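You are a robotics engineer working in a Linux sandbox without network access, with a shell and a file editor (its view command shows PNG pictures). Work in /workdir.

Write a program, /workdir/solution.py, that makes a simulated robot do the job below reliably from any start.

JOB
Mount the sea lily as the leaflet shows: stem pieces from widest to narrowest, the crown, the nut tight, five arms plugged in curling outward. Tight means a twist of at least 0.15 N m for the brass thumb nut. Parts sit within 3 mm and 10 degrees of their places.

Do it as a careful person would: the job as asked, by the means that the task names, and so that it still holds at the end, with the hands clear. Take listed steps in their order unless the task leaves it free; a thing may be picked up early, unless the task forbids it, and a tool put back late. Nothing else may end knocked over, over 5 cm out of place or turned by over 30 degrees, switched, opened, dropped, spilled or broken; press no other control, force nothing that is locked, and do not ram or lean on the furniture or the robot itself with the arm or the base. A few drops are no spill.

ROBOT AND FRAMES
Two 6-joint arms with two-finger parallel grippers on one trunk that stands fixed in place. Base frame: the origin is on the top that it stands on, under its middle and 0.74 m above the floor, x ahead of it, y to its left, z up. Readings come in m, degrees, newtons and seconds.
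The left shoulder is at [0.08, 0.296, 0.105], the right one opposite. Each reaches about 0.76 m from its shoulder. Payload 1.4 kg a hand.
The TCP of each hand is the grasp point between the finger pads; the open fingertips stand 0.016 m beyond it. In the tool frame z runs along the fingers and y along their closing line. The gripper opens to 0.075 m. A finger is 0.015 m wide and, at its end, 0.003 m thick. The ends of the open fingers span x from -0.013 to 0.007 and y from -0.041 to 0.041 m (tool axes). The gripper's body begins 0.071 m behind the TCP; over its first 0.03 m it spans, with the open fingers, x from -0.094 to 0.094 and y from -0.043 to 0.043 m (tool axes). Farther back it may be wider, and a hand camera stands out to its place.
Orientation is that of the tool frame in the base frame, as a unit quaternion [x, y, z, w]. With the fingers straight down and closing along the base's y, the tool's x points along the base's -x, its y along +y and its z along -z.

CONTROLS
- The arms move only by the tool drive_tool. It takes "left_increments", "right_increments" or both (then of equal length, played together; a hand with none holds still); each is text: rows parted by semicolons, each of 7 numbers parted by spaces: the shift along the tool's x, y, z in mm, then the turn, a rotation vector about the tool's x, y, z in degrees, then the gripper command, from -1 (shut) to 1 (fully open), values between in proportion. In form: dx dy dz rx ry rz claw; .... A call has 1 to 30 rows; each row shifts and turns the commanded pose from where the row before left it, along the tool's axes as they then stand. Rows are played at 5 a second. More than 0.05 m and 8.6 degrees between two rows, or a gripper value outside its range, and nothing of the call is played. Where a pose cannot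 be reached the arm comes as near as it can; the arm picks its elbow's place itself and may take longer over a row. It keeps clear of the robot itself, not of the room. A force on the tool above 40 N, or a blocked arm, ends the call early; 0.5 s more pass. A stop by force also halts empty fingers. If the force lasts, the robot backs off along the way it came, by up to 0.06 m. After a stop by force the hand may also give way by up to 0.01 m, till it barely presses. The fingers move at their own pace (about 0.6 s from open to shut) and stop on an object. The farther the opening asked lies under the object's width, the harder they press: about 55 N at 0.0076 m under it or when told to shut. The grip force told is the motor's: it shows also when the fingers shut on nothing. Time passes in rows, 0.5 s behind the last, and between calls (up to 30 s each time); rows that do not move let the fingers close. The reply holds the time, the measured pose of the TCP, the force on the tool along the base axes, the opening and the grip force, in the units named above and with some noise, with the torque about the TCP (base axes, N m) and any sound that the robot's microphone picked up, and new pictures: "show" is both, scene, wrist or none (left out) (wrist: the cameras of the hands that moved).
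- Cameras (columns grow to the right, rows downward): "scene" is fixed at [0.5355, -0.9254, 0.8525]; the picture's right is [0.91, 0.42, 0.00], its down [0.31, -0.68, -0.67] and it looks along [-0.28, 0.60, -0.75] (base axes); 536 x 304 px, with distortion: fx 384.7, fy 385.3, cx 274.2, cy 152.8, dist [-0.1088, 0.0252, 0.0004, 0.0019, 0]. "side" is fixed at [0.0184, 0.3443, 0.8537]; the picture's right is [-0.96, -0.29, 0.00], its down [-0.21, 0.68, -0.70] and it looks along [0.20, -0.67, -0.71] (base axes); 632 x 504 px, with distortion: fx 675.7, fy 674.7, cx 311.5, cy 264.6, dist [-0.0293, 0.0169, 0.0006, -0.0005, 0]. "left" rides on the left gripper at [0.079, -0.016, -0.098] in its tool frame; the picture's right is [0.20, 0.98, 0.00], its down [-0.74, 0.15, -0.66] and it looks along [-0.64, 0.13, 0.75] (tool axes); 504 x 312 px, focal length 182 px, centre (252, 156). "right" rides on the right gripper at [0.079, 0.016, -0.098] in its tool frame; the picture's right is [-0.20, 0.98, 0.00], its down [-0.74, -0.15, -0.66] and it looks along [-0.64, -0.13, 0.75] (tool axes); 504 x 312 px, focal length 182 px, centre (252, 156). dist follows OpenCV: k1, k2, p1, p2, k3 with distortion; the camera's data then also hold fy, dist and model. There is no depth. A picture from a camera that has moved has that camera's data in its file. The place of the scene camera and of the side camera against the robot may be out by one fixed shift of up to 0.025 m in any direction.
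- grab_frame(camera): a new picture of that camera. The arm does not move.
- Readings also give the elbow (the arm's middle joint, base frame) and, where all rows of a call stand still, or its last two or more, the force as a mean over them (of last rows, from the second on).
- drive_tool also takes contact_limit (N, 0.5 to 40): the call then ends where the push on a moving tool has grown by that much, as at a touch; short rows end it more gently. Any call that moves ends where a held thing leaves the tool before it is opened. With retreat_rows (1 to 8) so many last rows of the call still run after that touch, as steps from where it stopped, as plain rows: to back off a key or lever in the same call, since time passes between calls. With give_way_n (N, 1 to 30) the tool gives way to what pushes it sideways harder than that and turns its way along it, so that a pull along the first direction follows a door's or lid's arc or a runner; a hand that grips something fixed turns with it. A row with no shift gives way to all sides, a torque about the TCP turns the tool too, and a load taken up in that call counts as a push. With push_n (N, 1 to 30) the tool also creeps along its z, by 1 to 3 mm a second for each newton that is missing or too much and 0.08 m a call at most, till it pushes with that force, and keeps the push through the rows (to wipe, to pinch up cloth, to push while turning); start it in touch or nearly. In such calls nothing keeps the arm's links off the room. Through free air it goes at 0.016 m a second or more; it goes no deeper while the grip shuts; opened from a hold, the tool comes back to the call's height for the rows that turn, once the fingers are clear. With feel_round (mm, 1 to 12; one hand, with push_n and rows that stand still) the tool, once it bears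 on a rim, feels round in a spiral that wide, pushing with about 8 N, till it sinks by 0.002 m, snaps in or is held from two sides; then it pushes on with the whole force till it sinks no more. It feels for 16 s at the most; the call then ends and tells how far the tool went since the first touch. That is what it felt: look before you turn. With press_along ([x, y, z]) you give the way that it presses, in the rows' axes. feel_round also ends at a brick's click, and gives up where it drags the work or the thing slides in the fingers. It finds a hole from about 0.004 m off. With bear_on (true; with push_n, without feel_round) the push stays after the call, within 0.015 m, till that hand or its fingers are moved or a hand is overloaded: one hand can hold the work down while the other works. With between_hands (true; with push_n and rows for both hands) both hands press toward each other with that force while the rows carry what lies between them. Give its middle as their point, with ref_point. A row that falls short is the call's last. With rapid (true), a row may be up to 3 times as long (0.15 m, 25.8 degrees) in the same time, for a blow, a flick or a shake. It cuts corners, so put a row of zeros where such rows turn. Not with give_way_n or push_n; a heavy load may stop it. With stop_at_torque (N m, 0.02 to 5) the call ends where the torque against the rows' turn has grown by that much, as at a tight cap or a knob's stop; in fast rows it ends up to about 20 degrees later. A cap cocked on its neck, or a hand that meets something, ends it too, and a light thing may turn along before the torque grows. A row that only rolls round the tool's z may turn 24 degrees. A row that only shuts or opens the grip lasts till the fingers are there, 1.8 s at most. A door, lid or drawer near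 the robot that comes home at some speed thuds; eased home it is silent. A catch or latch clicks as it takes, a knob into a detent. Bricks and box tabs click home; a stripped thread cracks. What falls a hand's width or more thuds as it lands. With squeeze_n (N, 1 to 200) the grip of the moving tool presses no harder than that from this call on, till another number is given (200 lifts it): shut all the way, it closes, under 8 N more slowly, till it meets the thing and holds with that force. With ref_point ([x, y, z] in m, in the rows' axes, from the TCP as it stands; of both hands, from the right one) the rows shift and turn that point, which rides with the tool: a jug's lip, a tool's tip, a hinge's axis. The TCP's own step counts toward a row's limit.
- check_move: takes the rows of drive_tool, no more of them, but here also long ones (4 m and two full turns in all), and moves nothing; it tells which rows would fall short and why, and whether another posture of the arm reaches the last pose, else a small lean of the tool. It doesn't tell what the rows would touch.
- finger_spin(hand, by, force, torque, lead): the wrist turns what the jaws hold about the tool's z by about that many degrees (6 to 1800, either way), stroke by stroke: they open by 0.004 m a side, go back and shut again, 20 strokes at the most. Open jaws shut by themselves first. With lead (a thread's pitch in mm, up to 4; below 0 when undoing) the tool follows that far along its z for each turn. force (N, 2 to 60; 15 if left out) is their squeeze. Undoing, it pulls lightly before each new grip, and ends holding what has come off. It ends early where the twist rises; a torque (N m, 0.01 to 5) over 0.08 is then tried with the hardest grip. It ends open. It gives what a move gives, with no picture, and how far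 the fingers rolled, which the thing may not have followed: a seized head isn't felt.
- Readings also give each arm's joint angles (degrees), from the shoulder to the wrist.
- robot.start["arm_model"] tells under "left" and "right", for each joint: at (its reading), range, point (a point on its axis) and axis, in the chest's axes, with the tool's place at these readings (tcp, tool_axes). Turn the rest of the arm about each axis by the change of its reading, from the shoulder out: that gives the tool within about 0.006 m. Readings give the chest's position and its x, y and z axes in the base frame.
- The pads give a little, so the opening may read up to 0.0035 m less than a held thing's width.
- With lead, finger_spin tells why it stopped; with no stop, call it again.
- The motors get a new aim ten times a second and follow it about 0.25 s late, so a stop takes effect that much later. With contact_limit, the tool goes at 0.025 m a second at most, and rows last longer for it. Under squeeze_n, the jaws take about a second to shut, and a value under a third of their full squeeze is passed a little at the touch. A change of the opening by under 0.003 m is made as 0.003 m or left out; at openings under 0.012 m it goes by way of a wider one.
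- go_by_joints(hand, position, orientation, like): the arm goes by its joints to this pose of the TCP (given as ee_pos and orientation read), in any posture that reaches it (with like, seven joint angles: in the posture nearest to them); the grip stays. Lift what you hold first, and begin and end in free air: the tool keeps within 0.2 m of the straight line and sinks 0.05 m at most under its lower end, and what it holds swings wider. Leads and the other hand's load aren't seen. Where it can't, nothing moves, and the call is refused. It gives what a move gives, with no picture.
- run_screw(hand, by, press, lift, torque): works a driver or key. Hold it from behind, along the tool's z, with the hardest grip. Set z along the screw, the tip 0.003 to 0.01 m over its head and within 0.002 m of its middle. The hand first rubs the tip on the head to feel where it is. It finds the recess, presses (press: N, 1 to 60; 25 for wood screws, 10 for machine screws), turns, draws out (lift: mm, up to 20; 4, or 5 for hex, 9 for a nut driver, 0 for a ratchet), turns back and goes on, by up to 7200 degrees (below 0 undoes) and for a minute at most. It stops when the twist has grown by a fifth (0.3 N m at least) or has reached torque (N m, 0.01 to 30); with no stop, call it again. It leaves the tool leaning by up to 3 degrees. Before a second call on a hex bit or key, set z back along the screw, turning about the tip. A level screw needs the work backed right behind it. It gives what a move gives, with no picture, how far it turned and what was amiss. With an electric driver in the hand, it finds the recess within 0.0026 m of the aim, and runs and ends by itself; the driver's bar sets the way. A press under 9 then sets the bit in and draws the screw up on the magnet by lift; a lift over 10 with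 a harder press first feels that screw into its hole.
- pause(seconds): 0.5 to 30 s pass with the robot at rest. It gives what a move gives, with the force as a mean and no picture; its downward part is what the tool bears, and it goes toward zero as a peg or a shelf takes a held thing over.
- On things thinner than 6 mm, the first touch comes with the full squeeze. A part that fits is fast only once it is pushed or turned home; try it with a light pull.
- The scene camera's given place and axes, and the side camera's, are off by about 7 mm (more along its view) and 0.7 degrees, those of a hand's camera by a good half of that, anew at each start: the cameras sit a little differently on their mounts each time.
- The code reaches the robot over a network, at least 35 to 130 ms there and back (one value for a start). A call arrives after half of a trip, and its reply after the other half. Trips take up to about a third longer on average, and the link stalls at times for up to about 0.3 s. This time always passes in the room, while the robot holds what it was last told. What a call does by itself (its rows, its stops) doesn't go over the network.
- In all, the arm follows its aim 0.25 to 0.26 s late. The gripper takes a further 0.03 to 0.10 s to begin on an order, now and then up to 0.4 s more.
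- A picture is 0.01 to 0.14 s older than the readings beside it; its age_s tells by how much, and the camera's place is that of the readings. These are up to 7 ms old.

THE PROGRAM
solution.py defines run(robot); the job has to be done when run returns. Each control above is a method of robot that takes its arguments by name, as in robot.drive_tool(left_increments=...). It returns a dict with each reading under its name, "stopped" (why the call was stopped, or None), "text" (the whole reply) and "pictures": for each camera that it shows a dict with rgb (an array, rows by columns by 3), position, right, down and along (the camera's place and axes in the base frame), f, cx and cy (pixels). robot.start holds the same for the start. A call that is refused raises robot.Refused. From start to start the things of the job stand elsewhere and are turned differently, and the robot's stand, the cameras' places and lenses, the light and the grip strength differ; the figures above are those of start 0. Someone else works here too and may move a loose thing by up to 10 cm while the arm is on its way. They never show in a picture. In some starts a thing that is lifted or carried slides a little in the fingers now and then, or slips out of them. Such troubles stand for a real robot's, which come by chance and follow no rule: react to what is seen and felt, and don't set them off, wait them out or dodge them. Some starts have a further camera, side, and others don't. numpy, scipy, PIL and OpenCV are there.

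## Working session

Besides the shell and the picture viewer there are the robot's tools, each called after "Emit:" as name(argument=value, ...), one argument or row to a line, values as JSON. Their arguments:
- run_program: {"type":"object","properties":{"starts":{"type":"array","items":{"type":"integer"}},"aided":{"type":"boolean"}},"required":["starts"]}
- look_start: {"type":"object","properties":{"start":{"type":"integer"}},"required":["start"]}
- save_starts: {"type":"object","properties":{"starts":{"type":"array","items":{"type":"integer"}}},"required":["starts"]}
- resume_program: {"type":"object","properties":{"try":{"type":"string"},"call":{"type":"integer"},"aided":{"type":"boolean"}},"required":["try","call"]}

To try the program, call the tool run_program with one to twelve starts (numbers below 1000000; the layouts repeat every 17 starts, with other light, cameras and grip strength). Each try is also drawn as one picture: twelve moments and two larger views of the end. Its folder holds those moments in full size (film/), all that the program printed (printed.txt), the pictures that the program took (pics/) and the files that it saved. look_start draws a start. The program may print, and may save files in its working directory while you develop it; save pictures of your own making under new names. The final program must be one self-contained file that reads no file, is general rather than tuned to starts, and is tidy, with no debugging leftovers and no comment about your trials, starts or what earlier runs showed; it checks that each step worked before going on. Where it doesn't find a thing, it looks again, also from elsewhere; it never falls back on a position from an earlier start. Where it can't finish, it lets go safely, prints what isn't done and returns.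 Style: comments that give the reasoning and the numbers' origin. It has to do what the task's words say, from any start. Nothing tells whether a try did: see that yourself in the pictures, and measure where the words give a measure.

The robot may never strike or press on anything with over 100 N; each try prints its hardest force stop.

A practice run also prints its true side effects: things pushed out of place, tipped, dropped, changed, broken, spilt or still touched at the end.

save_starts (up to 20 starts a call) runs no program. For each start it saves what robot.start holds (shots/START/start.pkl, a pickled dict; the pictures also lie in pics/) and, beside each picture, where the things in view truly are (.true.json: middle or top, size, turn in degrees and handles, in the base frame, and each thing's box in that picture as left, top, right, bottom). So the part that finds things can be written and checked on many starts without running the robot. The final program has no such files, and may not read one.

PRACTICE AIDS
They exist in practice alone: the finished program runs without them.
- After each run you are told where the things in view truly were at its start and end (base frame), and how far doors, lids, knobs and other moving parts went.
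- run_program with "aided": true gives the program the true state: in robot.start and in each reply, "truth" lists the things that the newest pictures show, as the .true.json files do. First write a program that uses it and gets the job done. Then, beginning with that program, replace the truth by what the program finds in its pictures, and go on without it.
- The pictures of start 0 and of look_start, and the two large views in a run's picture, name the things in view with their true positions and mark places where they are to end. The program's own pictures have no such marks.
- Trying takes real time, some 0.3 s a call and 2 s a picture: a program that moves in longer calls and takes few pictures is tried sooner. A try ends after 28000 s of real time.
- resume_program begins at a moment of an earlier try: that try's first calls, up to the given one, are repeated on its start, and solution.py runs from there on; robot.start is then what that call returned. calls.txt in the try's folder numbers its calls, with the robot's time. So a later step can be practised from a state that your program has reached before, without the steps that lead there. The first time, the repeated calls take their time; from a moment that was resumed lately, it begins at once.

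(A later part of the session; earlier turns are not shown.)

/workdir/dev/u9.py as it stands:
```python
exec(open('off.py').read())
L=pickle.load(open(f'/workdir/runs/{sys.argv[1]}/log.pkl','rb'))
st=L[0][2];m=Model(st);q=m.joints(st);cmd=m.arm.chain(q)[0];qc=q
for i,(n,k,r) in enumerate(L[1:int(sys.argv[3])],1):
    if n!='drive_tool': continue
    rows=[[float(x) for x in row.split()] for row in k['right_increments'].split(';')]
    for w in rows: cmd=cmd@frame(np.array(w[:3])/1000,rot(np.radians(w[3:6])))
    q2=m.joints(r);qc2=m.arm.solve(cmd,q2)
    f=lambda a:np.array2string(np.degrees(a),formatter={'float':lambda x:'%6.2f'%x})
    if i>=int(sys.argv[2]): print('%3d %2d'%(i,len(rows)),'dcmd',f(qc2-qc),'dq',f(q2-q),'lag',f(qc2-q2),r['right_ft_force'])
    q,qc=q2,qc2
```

```bash
cd /workdir/dev; python3 u9.py 010_start3 1 58; python3 u9.py 010_start7 1 16
```

```text
  1 11 dcmd [ 33.47 -19.79   5.20  -4.86   0.11  62.92] dq [ 33.20 -19.27   4.78  -4.54  -0.03  62.52] lag [  0.27  -0.53   0.42  -0.33   0.14   0.40] [1.9, -2.0, 2.5]
  2  1 dcmd [  0.69   0.01  -0.36   0.32   0.29   0.65] dq [  0.72   0.00   0.04   0.02   0.04   0.70] lag [  0.24  -0.52   0.02  -0.03   0.39   0.35] [0.7, 0.2, -1.1]
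  3  1 dcmd [  0.15  -1.25   0.86   0.40   0.07   0.14] dq [ -0.03  -1.59   0.50   0.32   0.00  -0.05] lag [  0.43  -0.18   0.38   0.05   0.46   0.54] [0.5, -1.0, 1.6]
  4  1 dcmd [  0.25  -0.54   0.19   0.36   0.10   0.21] dq [  0.36  -0.32   0.17   0.36   0.08   0.36] lag [  0.32  -0.40   0.41   0.05   0.48   0.39] [0.7, -0.8, 0.1]
  5  1 dcmd [  0.13   0.39  -0.92   0.52   0.06   0.13] dq [  0.21   0.06  -0.40   0.51   0.02   0.10] lag [  0.24  -0.07  -0.11   0.06   0.52   0.42] [-4.5, 0.8, -5.7]
  6  1 dcmd [ -0.63  -0.64   1.12  -0.46  -0.19  -0.39] dq [ -0.12  -0.30   0.72  -0.15   0.08  -0.08] lag [ -0.27  -0.41   0.29  -0.25   0.24   0.10] [-0.4, 0.1, -0.1]
  7  1 dcmd [  0.37   0.38  -0.10  -0.28   0.08   0.24] dq [ -0.04   0.01   0.02  -0.25   0.09   0.16] lag [  0.13  -0.04   0.17  -0.28   0.24   0.18] [-1.4, -0.2, -1.5]
  8  1 dcmd [ -0.56  -0.49   0.47   0.01  -0.22  -0.47] dq [ -0.16  -0.38   0.81  -0.24  -0.05  -0.02] lag [ -0.27  -0.15  -0.17  -0.02   0.06  -0.27] [1.6, 0.2, 1.3]
  9  1 dcmd [  1.07  -0.45  -0.54   0.98   0.30   0.79] dq [  0.65  -0.51  -0.17   0.62   0.25   0.71] lag [  0.15  -0.09  -0.55   0.33   0.10  -0.19] [-0.5, -1.5, -1.8]
 10  1 dcmd [ -2.69  -1.30   1.42  -0.13  -0.92  -2.33] dq [ -2.31  -1.41   1.02  -0.05  -0.41  -2.16] lag [ -0.23   0.02  -0.15   0.25  -0.41  -0.36] [2.3, -1.0, 1.0]
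 11  1 dcmd [ -0.02  -0.34   0.11   0.23  -0.01  -0.02] dq [ -0.11  -0.17   0.10   0.07   0.03  -0.11] lag [ -0.14  -0.15  -0.14   0.41  -0.44  -0.27] [1.4, -0.3, 0.9]
 12  1 dcmd [  0.15   1.95  -1.53  -0.45   0.04   0.08] dq [  0.17   1.43  -1.02  -0.10  -0.02   0.01] lag [ -0.16   0.37  -0.65   0.06  -0.38  -0.20] [-5.7, 2.3, -4.2]
 13  1 dcmd [  1.33   1.45  -2.07   0.63   0.52   1.21] dq [  1.20   1.46  -1.88   0.11   0.10   1.16] lag [ -0.03   0.36  -0.84   0.58   0.04  -0.16] [-3.0, 0.6, -2.3]
 14  1 dcmd [ -0.57   0.09  -0.14   0.04  -0.16  -0.34] dq [ -0.42   0.23  -0.53   0.12  -0.07  -0.30] lag [ -0.19   0.22  -0.45   0.50  -0.05  -0.19] [-2.5, 1.7, -3.4]
 15  1 dcmd [ -0.20   0.10   0.07  -0.16  -0.08  -0.19] dq [ -0.07  -0.02   0.00  -0.03   0.01   0.02] lag [ -0.32   0.33  -0.38   0.37  -0.15  -0.41] [-0.1, 0.7, -0.1]
 16  1 dcmd [ -0.17   0.08  -0.06  -0.02  -0.08  -0.16] dq [ -0.38  -0.00   0.00   0.00  -0.04  -0.32] lag [ -0.10   0.42  -0.44   0.35  -0.18  -0.25] [-0.5, 0.9, -0.3]
 17  1 dcmd [  0.03  -0.03   0.17  -0.12   0.01   0.02] dq [  0.00   0.00   0.00   0.00   0.00   0.00] lag [ -0.07   0.39  -0.27   0.23  -0.17  -0.23] [-0.6, 0.5, -0.9]
 18  1 dcmd [  0.42   0.04  -0.12   0.08   0.10   0.22] dq [  0.27   0.15  -0.02   0.01   0.11   0.10] lag [  0.08   0.28  -0.37   0.29  -0.18  -0.12] [-1.3, 0.1, -1.1]
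 19  1 dcmd [  0.05  -0.29   0.43  -0.12   0.02   0.05] dq [  0.10  -0.01   0.00   0.01   0.01   0.10] lag [  0.03  -0.00   0.06   0.17  -0.18  -0.17] [-0.3, -0.6, -0.7]
 20  1 dcmd [ -0.20   0.35  -0.57   0.22  -0.05  -0.10] dq [ -0.20   0.03  -0.01   0.00  -0.08  -0.09] lag [  0.03   0.31  -0.50   0.38  -0.14  -0.18] [-3.0, 2.0, -3.5]
 21  1 dcmd [ -0.26   0.11  -0.04  -0.07  -0.09  -0.21] dq [ -0.08  -0.01   0.01   0.01  -0.02  -0.09] lag [ -0.15   0.43  -0.55   0.30  -0.22  -0.30] [-1.4, 1.0, -1.8]
 22  1 dcmd [  0.10  -0.10   0.37  -0.24   0.02   0.05] dq [  0.28  -0.06   0.01  -0.05   0.12   0.11] lag [ -0.33   0.39  -0.19   0.11  -0.31  -0.36] [3.6, -3.1, 3.3]
 23  1 dcmd [ -0.15  -0.28   0.41  -0.11  -0.03  -0.08] dq [ -0.27   0.06   0.07   0.01  -0.13  -0.11] lag [ -0.21   0.05   0.15  -0.02  -0.22  -0.33] [0.8, -0.1, 1.2]
 24  1 dcmd [  0.30  -0.17   0.57  -0.39   0.07   0.16] dq [  0.28  -0.01   0.39  -0.22   0.10   0.12] lag [ -0.19  -0.10   0.34  -0.18  -0.25  -0.29] [-0.2, 0.1, -1.3]
 25  1 dcmd [  0.24  -0.11   0.18  -0.07   0.11   0.23] dq [ -0.03  -0.01   0.04  -0.04  -0.05   0.06] lag [  0.08  -0.20   0.47  -0.22  -0.09  -0.13] [1.1, -0.7, 0.7]
 26  6 dcmd [  0.03   0.74  -3.18   2.40   0.01   0.01] dq [  0.05   0.14  -2.08   1.59   0.03   0.01] lag [  0.06   0.40  -0.62   0.60  -0.11  -0.12] [-1.5, 1.0, -0.9]
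 27  6 dcmd [ -0.03  -0.77   3.19  -2.41  -0.01  -0.01] dq [  0.07  -0.17   2.30  -1.49  -0.03   0.09] lag [ -0.04  -0.21   0.27  -0.32  -0.09  -0.22] [1.3, -1.0, 1.1]
 28  6 dcmd [  0.01   0.75  -3.17   2.41   0.01   0.01] dq [  0.02   0.16  -2.38   1.58   0.00   0.01] lag [ -0.04   0.38  -0.52   0.51  -0.08  -0.22] [-2.1, 0.9, -1.6]
 29  6 dcmd [ -0.03  -0.78   3.19  -2.41  -0.01  -0.01] dq [ -0.13   0.00   2.15  -1.48  -0.04  -0.12] lag [  0.06  -0.40   0.53  -0.41  -0.05  -0.11] [1.3, -0.1, 1.8]
 30  6 dcmd [  0.03   0.73  -3.17   2.41   0.01   0.01] dq [  0.04   0.30  -2.80   1.87  -0.04   0.03] lag [  0.04   0.04   0.16   0.13  -0.01  -0.13] [-3.6, 3.0, -6.1]
 31  6 dcmd [ -0.03  -0.77   3.19  -2.41  -0.01  -0.02] dq [  0.05  -0.34   3.02  -1.95   0.04   0.00] lag [ -0.04  -0.39   0.33  -0.32  -0.05  -0.15] [0.5, 0.1, 1.3]
 32  5 dcmd [  0.00  -0.00   0.00   0.00   0.00   0.00] dq [ -0.00   0.01   0.01  -0.00  -0.00   0.00] lag [ -0.04  -0.40   0.33  -0.32  -0.05  -0.15] [2.1, -1.2, 1.7]
 33  5 dcmd [  0.00   0.00   0.00   0.00   0.00   0.00] dq [  0.00   0.00   0.00   0.00   0.00   0.00] lag [ -0.04  -0.40   0.33  -0.32  -0.05  -0.15] [1.5, -1.0, 0.0]
 34  5 dcmd [  0.00   0.00   0.00   0.00   0.00   0.00] dq [  0.00   0.00   0.00   0.00   0.00   0.00] lag [ -0.04  -0.40   0.33  -0.32  -0.05  -0.15] [0.4, -0.8, 1.1]
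 35  5 dcmd [  0.00   0.00   0.00   0.00   0.00   0.00] dq [  0.00   0.00   0.00   0.00   0.00   0.00] lag [ -0.04  -0.40   0.33  -0.32  -0.05  -0.15] [1.8, -1.1, 1.5]
  1 11 dcmd [ 33.40 -19.84   5.68  -5.26  -0.00  63.03] dq [ 33.47 -19.58   5.74  -5.35  -0.09  63.01] lag [ -0.07  -0.26  -0.06   0.09   0.09   0.02] [3.7, -2.5, 3.2]
  2  1 dcmd [  0.69   0.01  -0.36   0.32   0.32   0.65] dq [  0.48   0.05  -0.11   0.11   0.19   0.52] lag [  0.14  -0.30  -0.31   0.30   0.22   0.15] [-0.3, -2.0, -0.9]
  3  1 dcmd [  0.15  -1.25   0.87   0.41   0.06   0.14] dq [  0.22  -1.30   0.66   0.09   0.01   0.10] lag [  0.07  -0.26  -0.10   0.62   0.26   0.19] [1.9, -1.8, 2.2]
  4  1 dcmd [  0.21  -0.54   0.19   0.36   0.07   0.20] dq [  0.11  -0.36   0.06   0.43  -0.02   0.11] lag [  0.17  -0.43   0.03   0.54   0.35   0.29] [1.8, -2.0, -0.1]
  5  1 dcmd [  0.13   0.39  -0.92   0.52   0.06   0.13] dq [  0.19   0.09  -0.54   0.57   0.11   0.19] lag [  0.12  -0.14  -0.35   0.49   0.30   0.22] [-5.1, 1.8, -6.6]
  6  1 dcmd [ -0.64  -0.64   1.12  -0.46  -0.19  -0.39] dq [ -0.40  -0.46   0.84  -0.18  -0.10  -0.39] lag [ -0.11  -0.31  -0.07   0.21   0.21   0.22] [2.5, -1.3, 1.8]
  7  1 dcmd [  0.49   0.39  -0.10  -0.28   0.12   0.25] dq [  0.31   0.01  -0.05   0.09   0.10   0.30] lag [  0.07   0.06  -0.12  -0.16   0.23   0.18] [-1.5, 0.1, -1.2]
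  8  1 dcmd [ -0.72  -0.49   0.49   0.01  -0.22  -0.47] dq [ -0.49  -0.02   0.02  -0.03  -0.05  -0.42] lag [ -0.16  -0.41   0.35  -0.12   0.06   0.14] [1.8, 0.0, 1.6]
  9  1 dcmd [  1.07  -0.44  -0.55   0.98   0.30   0.81] dq [  0.70  -0.54  -0.01   0.53   0.25   0.72] lag [  0.21  -0.32  -0.18   0.33   0.11   0.22] [-1.1, 0.0, -1.2]
 10  1 dcmd [ -2.68  -1.31   1.42  -0.13  -0.91  -2.32] dq [ -2.43  -1.54   1.33  -0.02  -0.59  -1.99] lag [ -0.04  -0.09  -0.09   0.22  -0.21  -0.11] [3.6, -0.9, 3.6]
 11  1 dcmd [ -0.02  -0.34   0.11   0.23  -0.01  -0.02] dq [  0.12  -0.18   0.05   0.01   0.16  -0.00] lag [ -0.18  -0.25  -0.02   0.44  -0.38  -0.13] [4.7, -3.4, 3.7]
 12  1 dcmd [  0.15   1.95  -1.53  -0.45   0.04   0.08] dq [ -0.11   1.13  -0.66  -0.14  -0.05   0.10] lag [  0.08   0.57  -0.89   0.13  -0.30  -0.15] [-2.3, 1.0, -1.6]
 13  1 dcmd [  1.49   1.45  -2.07   0.63   0.47   1.20] dq [  1.44   1.38  -2.05   0.03   0.07   0.89] lag [  0.13   0.63  -0.92   0.73   0.10   0.16] [-2.8, 0.0, -2.8]
 14  1 dcmd [ -0.57   0.08  -0.13   0.04  -0.16  -0.34] dq [ -0.34   0.12  -0.14   0.04  -0.09  -0.31] lag [ -0.11   0.60  -0.91   0.73   0.03   0.13] [-1.2, 1.8, -2.8]
 15  1 dcmd [ -0.20   0.10   0.08  -0.17  -0.10  -0.19] dq [ -0.02   0.01  -0.01  -0.01   0.01  -0.01] lag [ -0.29   0.69  -0.82   0.57  -0.07  -0.05] [-2.0, 1.6, -2.0]
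```

```bash
cd /workdir && wc -l src/*.py && cat src/a_core.py
```

```text
  208 src/a_core.py
  200 src/b_view.py
  141 src/c_find.py
   95 src/d_shapes.py
  210 src/e_hand.py
  144 src/f_job.py
  998 total
from collections import namedtuple
from functools import lru_cache

import cv2
import numpy as np
from scipy.linalg import block_diag
from scipy.ndimage import gaussian_filter1d
from scipy.sparse.csgraph import shortest_path
from scipy.spatial.transform import Rotation

UP = np.array([0.0, 0.0, 1.0])
EYE = np.eye(3)


class Trouble(Exception):
    """A step could not be done or did not work."""


# ---------------------------------------------------------------- geometry

def rot(vector):
    return cv2.Rodrigues(np.asarray(vector, float))[0]


def rotvec(matrix):
    return Rotation.from_matrix(matrix).as_rotvec()


def frame(position, axes=EYE):
    pose = np.eye(4)
    pose[:3, :3], pose[:3, 3] = axes, position
    return pose


def place(pose, points):
    """Points given in a frame, seen from outside it."""
    return np.asarray(points) @ pose[:3, :3].T + pose[:3, 3]


def inverse(pose):
    return frame(-pose[:3, :3].T @ pose[:3, 3], pose[:3, :3].T)


def shifted(pose, by):
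    return frame(pose[:3, 3] + by, pose[:3, :3])


def gap(a, b):
    """Shift and turn (base axes) that take pose a to pose b."""
    return np.r_[b[:3, 3] - a[:3, 3], rotvec(b[:3, :3] @ a[:3, :3].T)]


def stepped(pose, by):
    return frame(pose[:3, 3] + by[:3], rot(by[3:]) @ pose[:3, :3])


def heading(degrees):
    a = np.radians(degrees)
    return np.stack([np.cos(a), np.sin(a), np.zeros_like(a)], -1)


def bearing(vector):
    return np.degrees(np.arctan2(vector[1], vector[0]))


def wrap(degrees, period=360):
    return (degrees + period / 2) % period - period / 2


def yawed(degrees):
    return rot(UP * np.radians(degrees))


def facing(yaw, lean):
    """Tool axes with a level closing line: the hand camera looks toward yaw, and the
    fingers lean that way from straight down."""
    return yawed(yaw) @ np.diag([-1.0, 1.0, -1.0]) @ rot([0, -np.radians(lean), 0])


def norm(vector):
    return np.linalg.norm(vector, axis=-1)


# ---------------------------------------------------------------- the arm

class Kinematics:
    """The right arm as the motors see it. Angles are in radians."""
    JOINTS = [0, 1, 3, 4, 5, 6]  # the third reading is a joint that this arm lacks

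    def __init__(self, start):
        model, chest = start['arm_model']['right'], np.array(start['chest position'])
        self.zero = np.radians(model['at'])[self.JOINTS]
        self.limits = np.radians(model['range'])[self.JOINTS]
        self.points = np.array(model['point'])[self.JOINTS] + chest
        axes = np.array(model['axis'])[self.JOINTS]
        self.axes = axes / norm(axes)[:, None]
        self.tool = frame(model['tcp'] + chest, Rotation.from_matrix(np.array(model['tool_axes']).T).as_matrix())
        self.foot = self.points[0] * [1, 1, 0]

    def chain(self, q):
        """The tool's pose, and each joint's axis and point."""
        turn, shift, axes, points = EYE, np.zeros(3), np.zeros((6, 3)), np.zeros((6, 3))
        for k in range(6):
            axes[k], points[k] = turn @ self.axes[k], turn @ self.points[k] + shift
            turn = turn @ rot(self.axes[k] * (q[k] - self.zero[k]))
            shift = points[k] - turn @ self.points[k]
        return frame(shift, turn) @ self.tool, axes, points

    def jacobian(self, q):
        pose, axes, points = self.chain(q)
        return pose, np.vstack([np.cross(axes, pose[:3, 3] - points).T, axes.T])

    def solve(self, pose, near=None):
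        """Joint angles for a pose, elbow up, or None. The limits are not looked at."""
        if near is None:
            turn = bearing(pose[:3, 3] - self.foot)
            near = np.radians([turn, 15, 80, 60, 90, wrap(turn - bearing(pose[:3, 1]) + 90)])
        q = np.array(near, float)
        for _ in range(40):
            now, jac = self.jacobian(q)
            error = gap(now, pose)
            if np.abs(error).max() < 1e-5:
                return q
            step = jac.T @ np.linalg.solve(jac @ jac.T + 1e-5 * np.eye(6), error)
            q += step * min(1, 0.45 / np.abs(step).max())
        return None

    def room(self, q):
        """Degrees left to the nearest joint limit."""
        if q is None:
            return -99
        return np.degrees(np.minimum(q - self.limits[:, 0], self.limits[:, 1] - q).min())


class Model:
    """Where the hand and its camera truly are, given the motors' readings.

    The stand leans, each joint has a false zero, sags under its load and has play, and the
    camera sits a little off its drawn place. All of it is new at each start and is found by
    calibrate(). The figures are the typical value and the spread of each kind of error.
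    """
    ZERO, SAG, SLACK, PLAY, STAND, MOUNT = (slice(0, 6), slice(6, 12), slice(12, 18), slice(18, 24),
                                            slice(24, 30), slice(30, 36))
    DEG = np.pi / 180
    TYPICAL = np.r_[np.zeros(6),
                    np.array([0, 0.04, 0.15, 0.35, 1.0, 0.5]) * DEG,
                    np.zeros(6),
                    np.array([-0.12, -0.01, -0.02, 0, -0.05, -0.01]) * DEG,
                    -0.008, 0, 0, 0, -0.85 * DEG, 0,
                    np.zeros(6)]
    SPREAD = np.r_[np.array([0.001, 0.5, 0.4, 2.5, 2.5, 3.5]) * DEG,
                   np.array([0.001, 0.1, 0.15, 0.4, 1.0, 1.0]) * DEG,
                   np.array([0.001, 0.1, 0.001, 0.3, 0.5, 0.5]) * DEG,
                   np.array([0.04, 0.02, 0.02, 0.02, 0.04, 0.04]) * DEG,
                   1e-5, 1e-5, 0.003, 0.2 * DEG, 0.3 * DEG, 0.001 * DEG,
                   0.005, 0.003, 0.005, [0.25 * DEG] * 3]
    MASSES = np.array([1.4, 1.0, 0.45, 0.4, 0.6])  # kg, upper arm to hand; only their ratios matter

    def __init__(self, start):
        self.arm = Kinematics(start)
        self.drawn_mount = inverse(self.arm.tool) @ camera_pose(start['pictures']['right'])
        self.x = self.TYPICAL.copy()

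    def joints(self, reply):
        """Joint angles, finer than their readings: the tool's and the camera's poses tell more digits."""
        q = np.radians(reply['right_joint angles'])[Kinematics.JOINTS]
        pose, jac = self.arm.jacobian(q)
        told = frame(reply['right_ee_pos'], Rotation.from_quat(reply['right_orientation']).as_matrix())
        rows = [(np.eye(6), np.zeros(6), [6e-4] * 6), (jac, gap(pose, told), [1e-4] * 3 + [8e-4] * 3)]
        if 'right' in reply.get('pictures', {}):
            told = camera_pose(reply['pictures']['right']) @ inverse(self.drawn_mount)
            rows.append((jac, gap(pose, told), [1e-4] * 3 + [1e-4] * 3))
        a = np.vstack([j / np.array(s)[:, None] for j, _, s in rows])
        return q + np.linalg.lstsq(a, np.concatenate([e / s for _, e, s in rows]), rcond=None)[0]

    def errors(self, q, side, x):
        """True minus read joint angles; side tells which way each joint last turned."""
        pose, axes, at = self.arm.chain(q)
        middles = np.array([(at[1] + at[2]) / 2, (at[2] + at[3]) / 2, (at[3] + at[4]) / 2,
                            at[5], at[5] + 0.02 * pose[:3, 2]])
        levers = np.cross(UP, axes)
        carried = np.arange(1, 6)[None] >= np.arange(6)[:, None]
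        torque = -9.81 * (carried * self.MASSES * np.einsum('jmk,jk->jm', middles - at[:, None], levers)).sum(1)
        return x[self.ZERO] + x[self.SAG] * torque + x[self.SLACK] * np.tanh(torque / 0.1) + x[self.PLAY] * side

    def stand(self, x):
        at = self.arm.points[0]
        return stepped(frame(at), x[self.STAND]) @ frame(-at)

    def tool(self, q, side=0, x=None):
        x = self.x if x is None else x
        return self.stand(x) @ self.arm.chain(q + self.errors(q, side, x))[0]

    def mount(self, x=None):
        return stepped(self.drawn_mount, (self.x if x is None else x)[self.MOUNT])

    def readings_for(self, pose, side=0, near=None):
        """The joint readings at which the tool truly has this pose, or None."""
        true = self.arm.solve(inverse(self.stand(self.x)) @ pose, near)
        if true is None:
            return None
        return true - self.errors(true - self.errors(true, side, self.x), side, self.x)


def camera_pose(picture):
    axes = np.array([picture['right'], picture['down'], picture['along']]).T
    return frame(picture['position'], Rotation.from_matrix(axes).as_matrix())
```

```bash
cd /workdir && cat src/b_view.py src/c_find.py
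```

```text
# ---------------------------------------------------------------- pictures

def gripper_mask(shape):
    """False where the hand camera sees its own gripper, wide open."""
    outline = [(203, 133), (220, 233), (257, 253), (320, 250), (297, 117), (313, 117), (420, 217),
               (390, 287), (367, 312), (143, 312), (110, 263), (133, 213)]
    mask = np.ones(shape, np.uint8)
    cv2.fillPoly(mask, [np.array(outline, np.int32)], 0)
    return cv2.erode(mask, np.ones((21, 21), np.uint8)) > 0  # the mount varies by about 10 px


class View:
    """One picture of the right hand's camera and the true pose that it was taken from."""

    def __init__(self, model, reply, side):
        picture = reply['pictures']['right']
        self.rgb = picture['rgb'].astype(np.float32)
        self.f, self.centre = picture['f'], np.array([picture['cx'], picture['cy']]) - 0.5
        self.q, self.side = model.joints(reply), side.copy()
        self.tool = model.tool(self.q, self.side)
        self.pose = self.tool @ model.mount()
        self.free = gripper_mask(self.rgb.shape[:2])
        self.features, self.matches = None, {}

    @property
    def eye(self):
        return self.pose[:3, 3]

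    def pixels(self, points):
        local = (points - self.eye) @ self.pose[:3, :3]
        return local[..., :2] / np.maximum(local[..., 2:], 1e-3) * self.f + self.centre

    def rays(self, pixels):
        flat = (np.asarray(pixels) - self.centre) / self.f
        rays = np.concatenate([flat, np.ones_like(flat[..., :1])], -1) @ self.pose[:3, :3].T
        return rays / norm(rays)[..., None]

    def slide(self, point, z):
        """The point at height z that shows at the same pixel."""
        return self.eye + (point - self.eye) * (z - self.eye[2]) / (point[2] - self.eye[2])

    def sees(self, points, past_gripper=True):
        size = np.array(self.free.shape[::-1])
        at = self.pixels(points)
        inside = ((at > 2) & (at < size - 3)).all(-1)
        if not past_gripper:
            return inside
        at = np.clip(at, 0, size - 1).astype(int)
        return inside & self.free[at[..., 1], at[..., 0]]

    def colours(self, points, image=None):
        return sample(self.rgb if image is None else image, self.pixels(points))


def sample(image, pixels):
    flat = pixels.reshape(-1, 2).astype(np.float32)
    grid = np.resize(flat, (-(-len(flat) // 1000) * 1000, 2)).reshape(-1, 1000, 2)  # remap wants short rows
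    values = cv2.remap(image, grid, None, cv2.INTER_CUBIC, borderMode=cv2.BORDER_REPLICATE)
    return values.reshape(grid.shape[0] * 1000, -1)[:len(flat)].reshape(*pixels.shape[:-1], -1)


def level_grid(middle, half, step, z):
    a = np.arange(-half, half + step / 2, step)
    x, y = np.meshgrid(a + middle[0], a + middle[1], indexing='ij')
    return np.stack([x, y, np.full_like(x, z)], -1)


# ---------------------------------------------------------------- calibration

def find_features(view):
    # The pictures are small, so they are doubled first. SIFT's places are a quarter pixel off.
    grey = cv2.cvtColor(view.rgb, cv2.COLOR_RGB2GRAY).astype(np.uint8)
    grey = cv2.resize(grey, None, fx=2, fy=2, interpolation=cv2.INTER_CUBIC)
    mask = cv2.resize(view.free.astype(np.uint8), grey.shape[::-1], interpolation=cv2.INTER_NEAREST)
    keys, words = cv2.SIFT_create(1500, contrastThreshold=0.015).detectAndCompute(grey, mask)
    if len(keys) < 2:
        return np.zeros((2, 2)), np.zeros((2, 128), np.float32)
    return (np.array([k.pt for k in keys]) + 0.25) / 2 - 0.5, np.sqrt(words / words.sum(1, keepdims=True))


def match(a, b):
    """Pairs of features that look alike and fit one motion of the camera."""
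    likeness = a.features[1] @ b.features[1].T
    best, rows = likeness.argmax(1), np.arange(len(likeness))
    top = likeness[rows, best].copy()
    mutual = likeness.argmax(0)[best] == rows
    likeness[rows, best] = 0
    pairs = np.c_[rows, best][mutual & (1 - top < 0.6 * (1 - likeness.max(1)))]
    if len(pairs) < 12:
        return []
    lens = np.array([[a.f, 0, a.centre[0]], [0, a.f, a.centre[1]], [0, 0, 1]])
    _, good = cv2.findEssentialMat(a.features[0][pairs[:, 0]], b.features[0][pairs[:, 1]], lens,
                                   cv2.RANSAC, 0.999, 0.7)
    return [] if good is None or good.sum() < 12 else pairs[good[:, 0] > 0].tolist()


def feature_tracks(views):
    """For each spot of the room that shows in three pictures or more, its (picture, pixel) pairs."""
    parent = {}

    def root(node):
        while parent.setdefault(node, node) != node:
            node = parent[node]
        return node

    for i, a in enumerate(views):
        a.features = a.features or find_features(a)
        for j, b in enumerate(views[:i]):
            if b not in a.matches:
                a.matches[b] = match(a, b) if a.pose[:3, 2] @ b.pose[:3, 2] > 0.3 else []
            for m, n in a.matches[b]:
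                parent[root((i, m))] = root((j, n))
    groups = {}
    for node in list(parent):
        groups.setdefault(root(node), []).append(node)
    return [[(i, views[i].features[0][k]) for i, k in group] for group in groups.values()
            if len(group) == len({i for i, _ in group}) >= 3]


def triangulate(views, track):
    eyes = np.array([views[i].eye for i, _ in track])
    rays = np.array([views[i].rays(at) for i, at in track])
    across = EYE - rays[:, :, None] * rays[:, None]
    point = np.linalg.solve(across.sum(0) + 1e-9 * EYE, np.einsum('nab,nb->a', across, eyes))
    if ((point - eyes) * rays).sum(1).min() < 0.05 or norm(point) > 6:
        return eyes[0] + 1.5 * rays[0]
    return point


def calibrate(model, views, marks=(), rounds=20):
    """Bundle adjustment: moves the room's spots, the cameras and the arm's errors until all agree.

    marks are (height, track) of spots whose height over the table is known; they level the frame.
    Returns the spots that are well placed, and the median misfit in pixels.
    """
    tracks = feature_tracks(views) + [track for _, track in marks]
    spots = np.array([triangulate(views, track) for track in tracks])
    n, m, p = len(views), len(spots), len(model.x)
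    first = spots.copy()
    hold = np.full((m, 3), 0.25)  # a weak tie keeps far spots from running away
    for k, (height, _) in enumerate(marks, m - len(marks)):
        first[k, 2], hold[k, 2] = height, 1 / 0.0002 ** 2
    cam = np.array([i for track in tracks for i, _ in track])
    spot = np.array([k for k, track in enumerate(tracks) for _ in track])
    seen = np.array([at for track in tracks for _, at in track])
    trust = np.tile([1 / 0.0003 ** 2] * 3 + [1 / np.radians(0.05) ** 2] * 3, n)  # how well the model holds
    f, centre = views[0].f, views[0].centre

    def expected(x):
        mount = model.mount(x)
        return [model.tool(v.q, v.side, x) @ mount for v in views]

    for turn in range(rounds):
        if turn % 7 == 0:
            now = expected(model.x)
            slope = np.array([np.concatenate([gap(a, b) for a, b in zip(now, expected(model.x + 1e-5 * e))])
                              for e in np.eye(p)]).T / 1e-5
        poses = np.array([v.pose for v in views])
        axes, arm = poses[cam, :3, :3], spots[spot] - poses[cam, :3, 3]
        local = np.einsum('nk,nkl->nl', arm, axes)
        depth = np.maximum(local[:, 2:], 0.02)
        miss = seen - (local[:, :2] / depth * f + centre)
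        scale = max(0.4, 10 * 0.75 ** (turn * 20 / rounds))  # outliers are weeded out gradually
        weight = 1 / (1 + (norm(miss) / scale) ** 2) ** (1 if turn < 0.7 * rounds else 2) / 0.3 ** 2
        by_local = np.concatenate([np.eye(2) * (f / depth)[:, None], (-local[:, :2] * f / depth ** 2)[..., None]], 2)
        by_spot = by_local @ axes.transpose(0, 2, 1)
        both = np.concatenate([by_spot, -by_spot, np.cross(by_spot, arm[:, None])], 2)
        hess = np.einsum('n,nab,nac->nbc', weight, both, both)
        grad = np.einsum('n,nab,na->nb', weight, both, miss)
        spot_hess, spot_grad = np.zeros((m, 3, 3)), hold * (first - spots)
        cam_hess, cam_grad, cross = np.zeros((n, 6, 6)), np.zeros((n, 6)), np.zeros((m, n, 6, 3))
        np.add.at(spot_hess, spot, hess[:, :3, :3])
        np.add.at(spot_grad, spot, grad[:, :3])
        np.add.at(cam_hess, cam, hess[:, 3:, 3:])
        np.add.at(cam_grad, cam, grad[:, 3:])
        np.add.at(cross, (spot, cam), hess[:, 3:, :3])
        damping = hold + (25 / norm(spots - poses[0, :3, 3]) ** 2)[:, None]
        loose = np.linalg.inv(spot_hess + EYE * damping[:, None])
        cross = cross.reshape(m, 6 * n, 3)
        carried = cross @ loose

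        # The spots are eliminated; the cameras' poses and the model's numbers remain.
        tie = np.c_[np.eye(6 * n), -slope]
        off = np.concatenate([gap(v.pose, pose) for v, pose in zip(views, expected(model.x))])
        a, b = tie.T @ (trust[:, None] * tie), tie.T @ (trust * off)
        a[:6 * n, :6 * n] += block_diag(*cam_hess) - np.tensordot(carried, cross, ([0, 2], [0, 2]))
        b[:6 * n] += cam_grad.ravel() - np.einsum('mab,mb->a', carried, spot_grad)
        a[6 * n:, 6 * n:] += np.diag(model.SPREAD ** -2)
        b[6 * n:] += (model.TYPICAL - model.x) / model.SPREAD ** 2
        step = np.linalg.solve(a, b)
        spots += np.einsum('mab,mb->ma', loose, spot_grad - np.einsum('mab,a->mb', cross, step[:6 * n]))
        model.x = model.x + step[6 * n:]
        for view, change in zip(views, step[:6 * n].reshape(n, 6)):
            view.pose = stepped(view.pose, change)
    for view in views:
        view.tool = view.pose @ inverse(model.mount())
    firm = (np.bincount(spot, norm(miss) < 0.7, m) >= 3) & (np.trace(loose, axis1=1, axis2=2) < 0.004 ** 2)
    return spots[firm], np.median(norm(miss))


# ---------------------------------------------------------------- finding things
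# Sizes are in m and were measured from the hand camera's pictures.

STEM_RADII = [0.0177, 0.0154, 0.0132, 0.0110, 0.0089]
TOPS = {'stem': 0.020, 'crown': 0.030, 'nut': 0.012}
CROWN_RADIUS, NUT_RADIUS, BORE_RADIUS = 0.029, 0.012, 0.0034


def pale(rgb):
    """Bright on ivory, brass and wood; at most half of that on the red top and the grey slab."""
    return np.maximum(rgb[..., 1] - 0.5 * rgb[..., 2], 1)


def circle(middle, radius, angles):
    """Points of a level circle and the way it runs there."""
    angles = np.asarray(angles, float)
    return middle + radius * heading(angles), heading(angles + 90)


def polygon(corners, count, margin=0.12):
    """Points on the sides of a polygon and the way it runs there."""
    sides = np.roll(corners, -1, 0) - corners
    share = np.linspace(margin, 1 - margin, count)[:, None, None]
    return (corners + share * sides).reshape(-1, 3), np.tile(sides / norm(sides)[:, None], (count, 1))


def fit_edges(edges, start, spread, reaches=(3, 1.5, 1.2)):
    """Moves a model's numbers until its outlines lie on the pictures' edges.

    edges(x) lists (view, image, points, directions, sign); with a sign, the image has to get
    brighter (1) or darker (-1) toward the left of the outline. Returns the numbers, their
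    standard errors and, for each point, whether an edge lies there.
    """
    x, spread = np.array(start, float), np.array(spread, float)

    def pixels(numbers):
        return np.vstack([view.pixels(points) for view, _, points, _, _ in edges(numbers)])

    for reach in reaches:
        steps = np.arange(-reach - 1, reach + 1.01, 0.25)
        normals, slopes = [], []
        for view, image, points, directions, sign in edges(x):
            at = view.pixels(points)
            along = view.pixels(points + 1e-4 * directions) - at
            left = np.c_[along[:, 1], -along[:, 0]] / norm(along)[:, None]
            change = 4 * gaussian_filter1d(sample(image, at[:, None] + steps[:, None] * left[:, None]), 2, 1, 1)
            normals.append(left)
            slopes.append((sign * change.mean(2) if sign else norm(change))[:, 3:-3] * view.sees(points, False)[:, None])
        normals, slopes, steps = np.vstack(normals), np.vstack(slopes), steps[3:-3]
        rows, peak = np.arange(len(slopes)), np.clip(slopes.argmax(1), 1, len(steps) - 2)
        a, b, c = (slopes[rows, peak + k] for k in (-1, 0, 1))
        found = (b > 2) & (b >= a) & (b >= c)
        offset = steps[peak] + 0.25 * np.clip(0.5 * (a - c) / np.minimum(a + c - 2 * b, -1e-9), -1, 1)
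        here = pixels(x)
        jac = np.array([((pixels(x + 1e-5 * e) - here) * normals).sum(1) for e in np.eye(len(x))]).T / 1e-5
        step = np.zeros(len(x))
        for turn in range(8):
            weight = found / (1 + ((offset - jac @ step) / max(0.35, reach * 0.6 ** turn)) ** 2) ** 2 / 0.3 ** 2
            hess = jac.T @ (jac * weight[:, None]) + np.diag(spread ** -2)
            step = np.linalg.solve(hess, jac.T @ (weight * offset) + (start - x) / spread ** 2)
        x = x + step
    return x, np.sqrt(np.diag(np.linalg.inv(hess))), found & (np.abs(offset - jac @ step) < 0.7)


def hole_middle(view, guess, radius=BORE_RADIUS):
    """The middle of a dark round hole in a level face, as the centre of its darkness."""
    image, middle = pale(view.rgb), np.array(guess, float)
    for _ in range(4):
        grid = level_grid(middle, 0.006, 0.0003, middle[2])
        out, shade = norm(grid - middle), view.colours(grid, image)[..., 0]
        face = np.median(shade[(out > radius + 0.0015) & (out < radius + 0.0026)])
        dark = np.clip((0.85 - shade / face) / 0.25, 0, 1) * (out < radius + 0.0013)
        if dark.sum() < 30:
            return None
        middle = (grid * dark[..., None]).sum((0, 1)) / dark.sum()
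    return middle


Disc = namedtuple('Disc', 'kind top radius view')


def find_discs(view):
    """The stem pieces, crown and nut that stand on the table in this picture.

    Seen from above, each is a pale disc round a dark bore. Its far rim stands clear against the
    table and gives the radius; the near rim blends into its own side.
    """
    z, step = TOPS['stem'], 0.001
    image, height = pale(view.rgb), view.eye[2] - z
    reach = min(0.34, 2.0 * height)
    grid = level_grid(view.eye + 0.4 * reach * heading(bearing(view.pose[:3, 2])), reach, step, z)
    shade = np.log(np.maximum(cv2.GaussianBlur(view.colours(grid, image)[..., 0], (0, 0), 0.8), 1))
    ring = (np.abs(np.hypot(*np.mgrid[-7:8, -7:8]) - 6) < 0.5).astype(np.uint8)
    depth = cv2.GaussianBlur(cv2.erode(shade, ring) - shade, (0, 0), 1)
    peaks = (depth > 0.12) & (depth == cv2.dilate(depth, np.ones((7, 7)))) & view.sees(grid, False)
    discs, radii = [], np.arange(0.0055, 0.036, 0.00025)
    for guess in grid[peaks & (norm((grid - view.eye)[..., :2]) < reach)]:
        middle = hole_middle(view, guess)
        if middle is None:
            continue
        spokes = heading(bearing(middle - view.eye) + np.linspace(-100, 100, 25))
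        profiles = view.colours(middle + radii[:, None] * spokes[:, None], image)[..., 0]
        face = np.median(profiles[:, 1:6])
        rough = np.median(radii[(profiles < 0.68 * face).argmax(1)])
        fall = gaussian_filter1d(profiles, 3, 1, 1) * (np.abs(radii - rough) < 0.003)
        rims = radii[fall.argmin(1)]
        radius = np.median(rims)
        beyond = middle + (radius + 0.004) * spokes
        outside = view.colours(beyond)
        true_rim = ((np.abs(rims - radius) < 0.0007 + 0.04 * radius) & (pale(outside) < 0.66 * face)
                    & (outside[:, 0] > 1.12 * outside[:, 1]) & view.sees(beyond, False))
        if not 0.007 < radius < 0.034 or true_rim.mean() < 0.6:
            continue
        colour, table = np.median(view.colours(middle + 0.0065 * spokes), 0), np.median(outside[true_rim], 0)
        brassy = colour[1] / (colour[2] + 1) > 1.5 * table[1] / (table[2] + 1)
        kind = 'crown' if radius > 0.024 else 'nut' if brassy else 'stem'
        top = view.slide(middle, TOPS[kind])
        discs.append(Disc(kind, top, rims[true_rim].mean() * (view.eye[2] - top[2]) / height, view))
    return discs


def group_discs(discs, within):
    """Sightings sorted into one list for each thing, the nearest sighting first."""
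    groups = []
    for disc in sorted(discs, key=lambda d: norm(d.top - d.view.eye)):
        for group in groups:
            if group[0].kind == disc.kind and norm(group[0].top - disc.top) < within:
                group.append(disc)
                break
        else:
            groups.append([disc])
    return groups


def level_marks(views):
    """The parts' bores, whose heights are known, as marks for calibrate()."""
    groups = group_discs([d for view in views for d in find_discs(view)], 0.018)
    return [(group[0].top[2], [(views.index(d.view), d.view.pixels(d.top)) for d in group])
            for group in groups if len({d.view for d in group}) == len(group) > 1]
```

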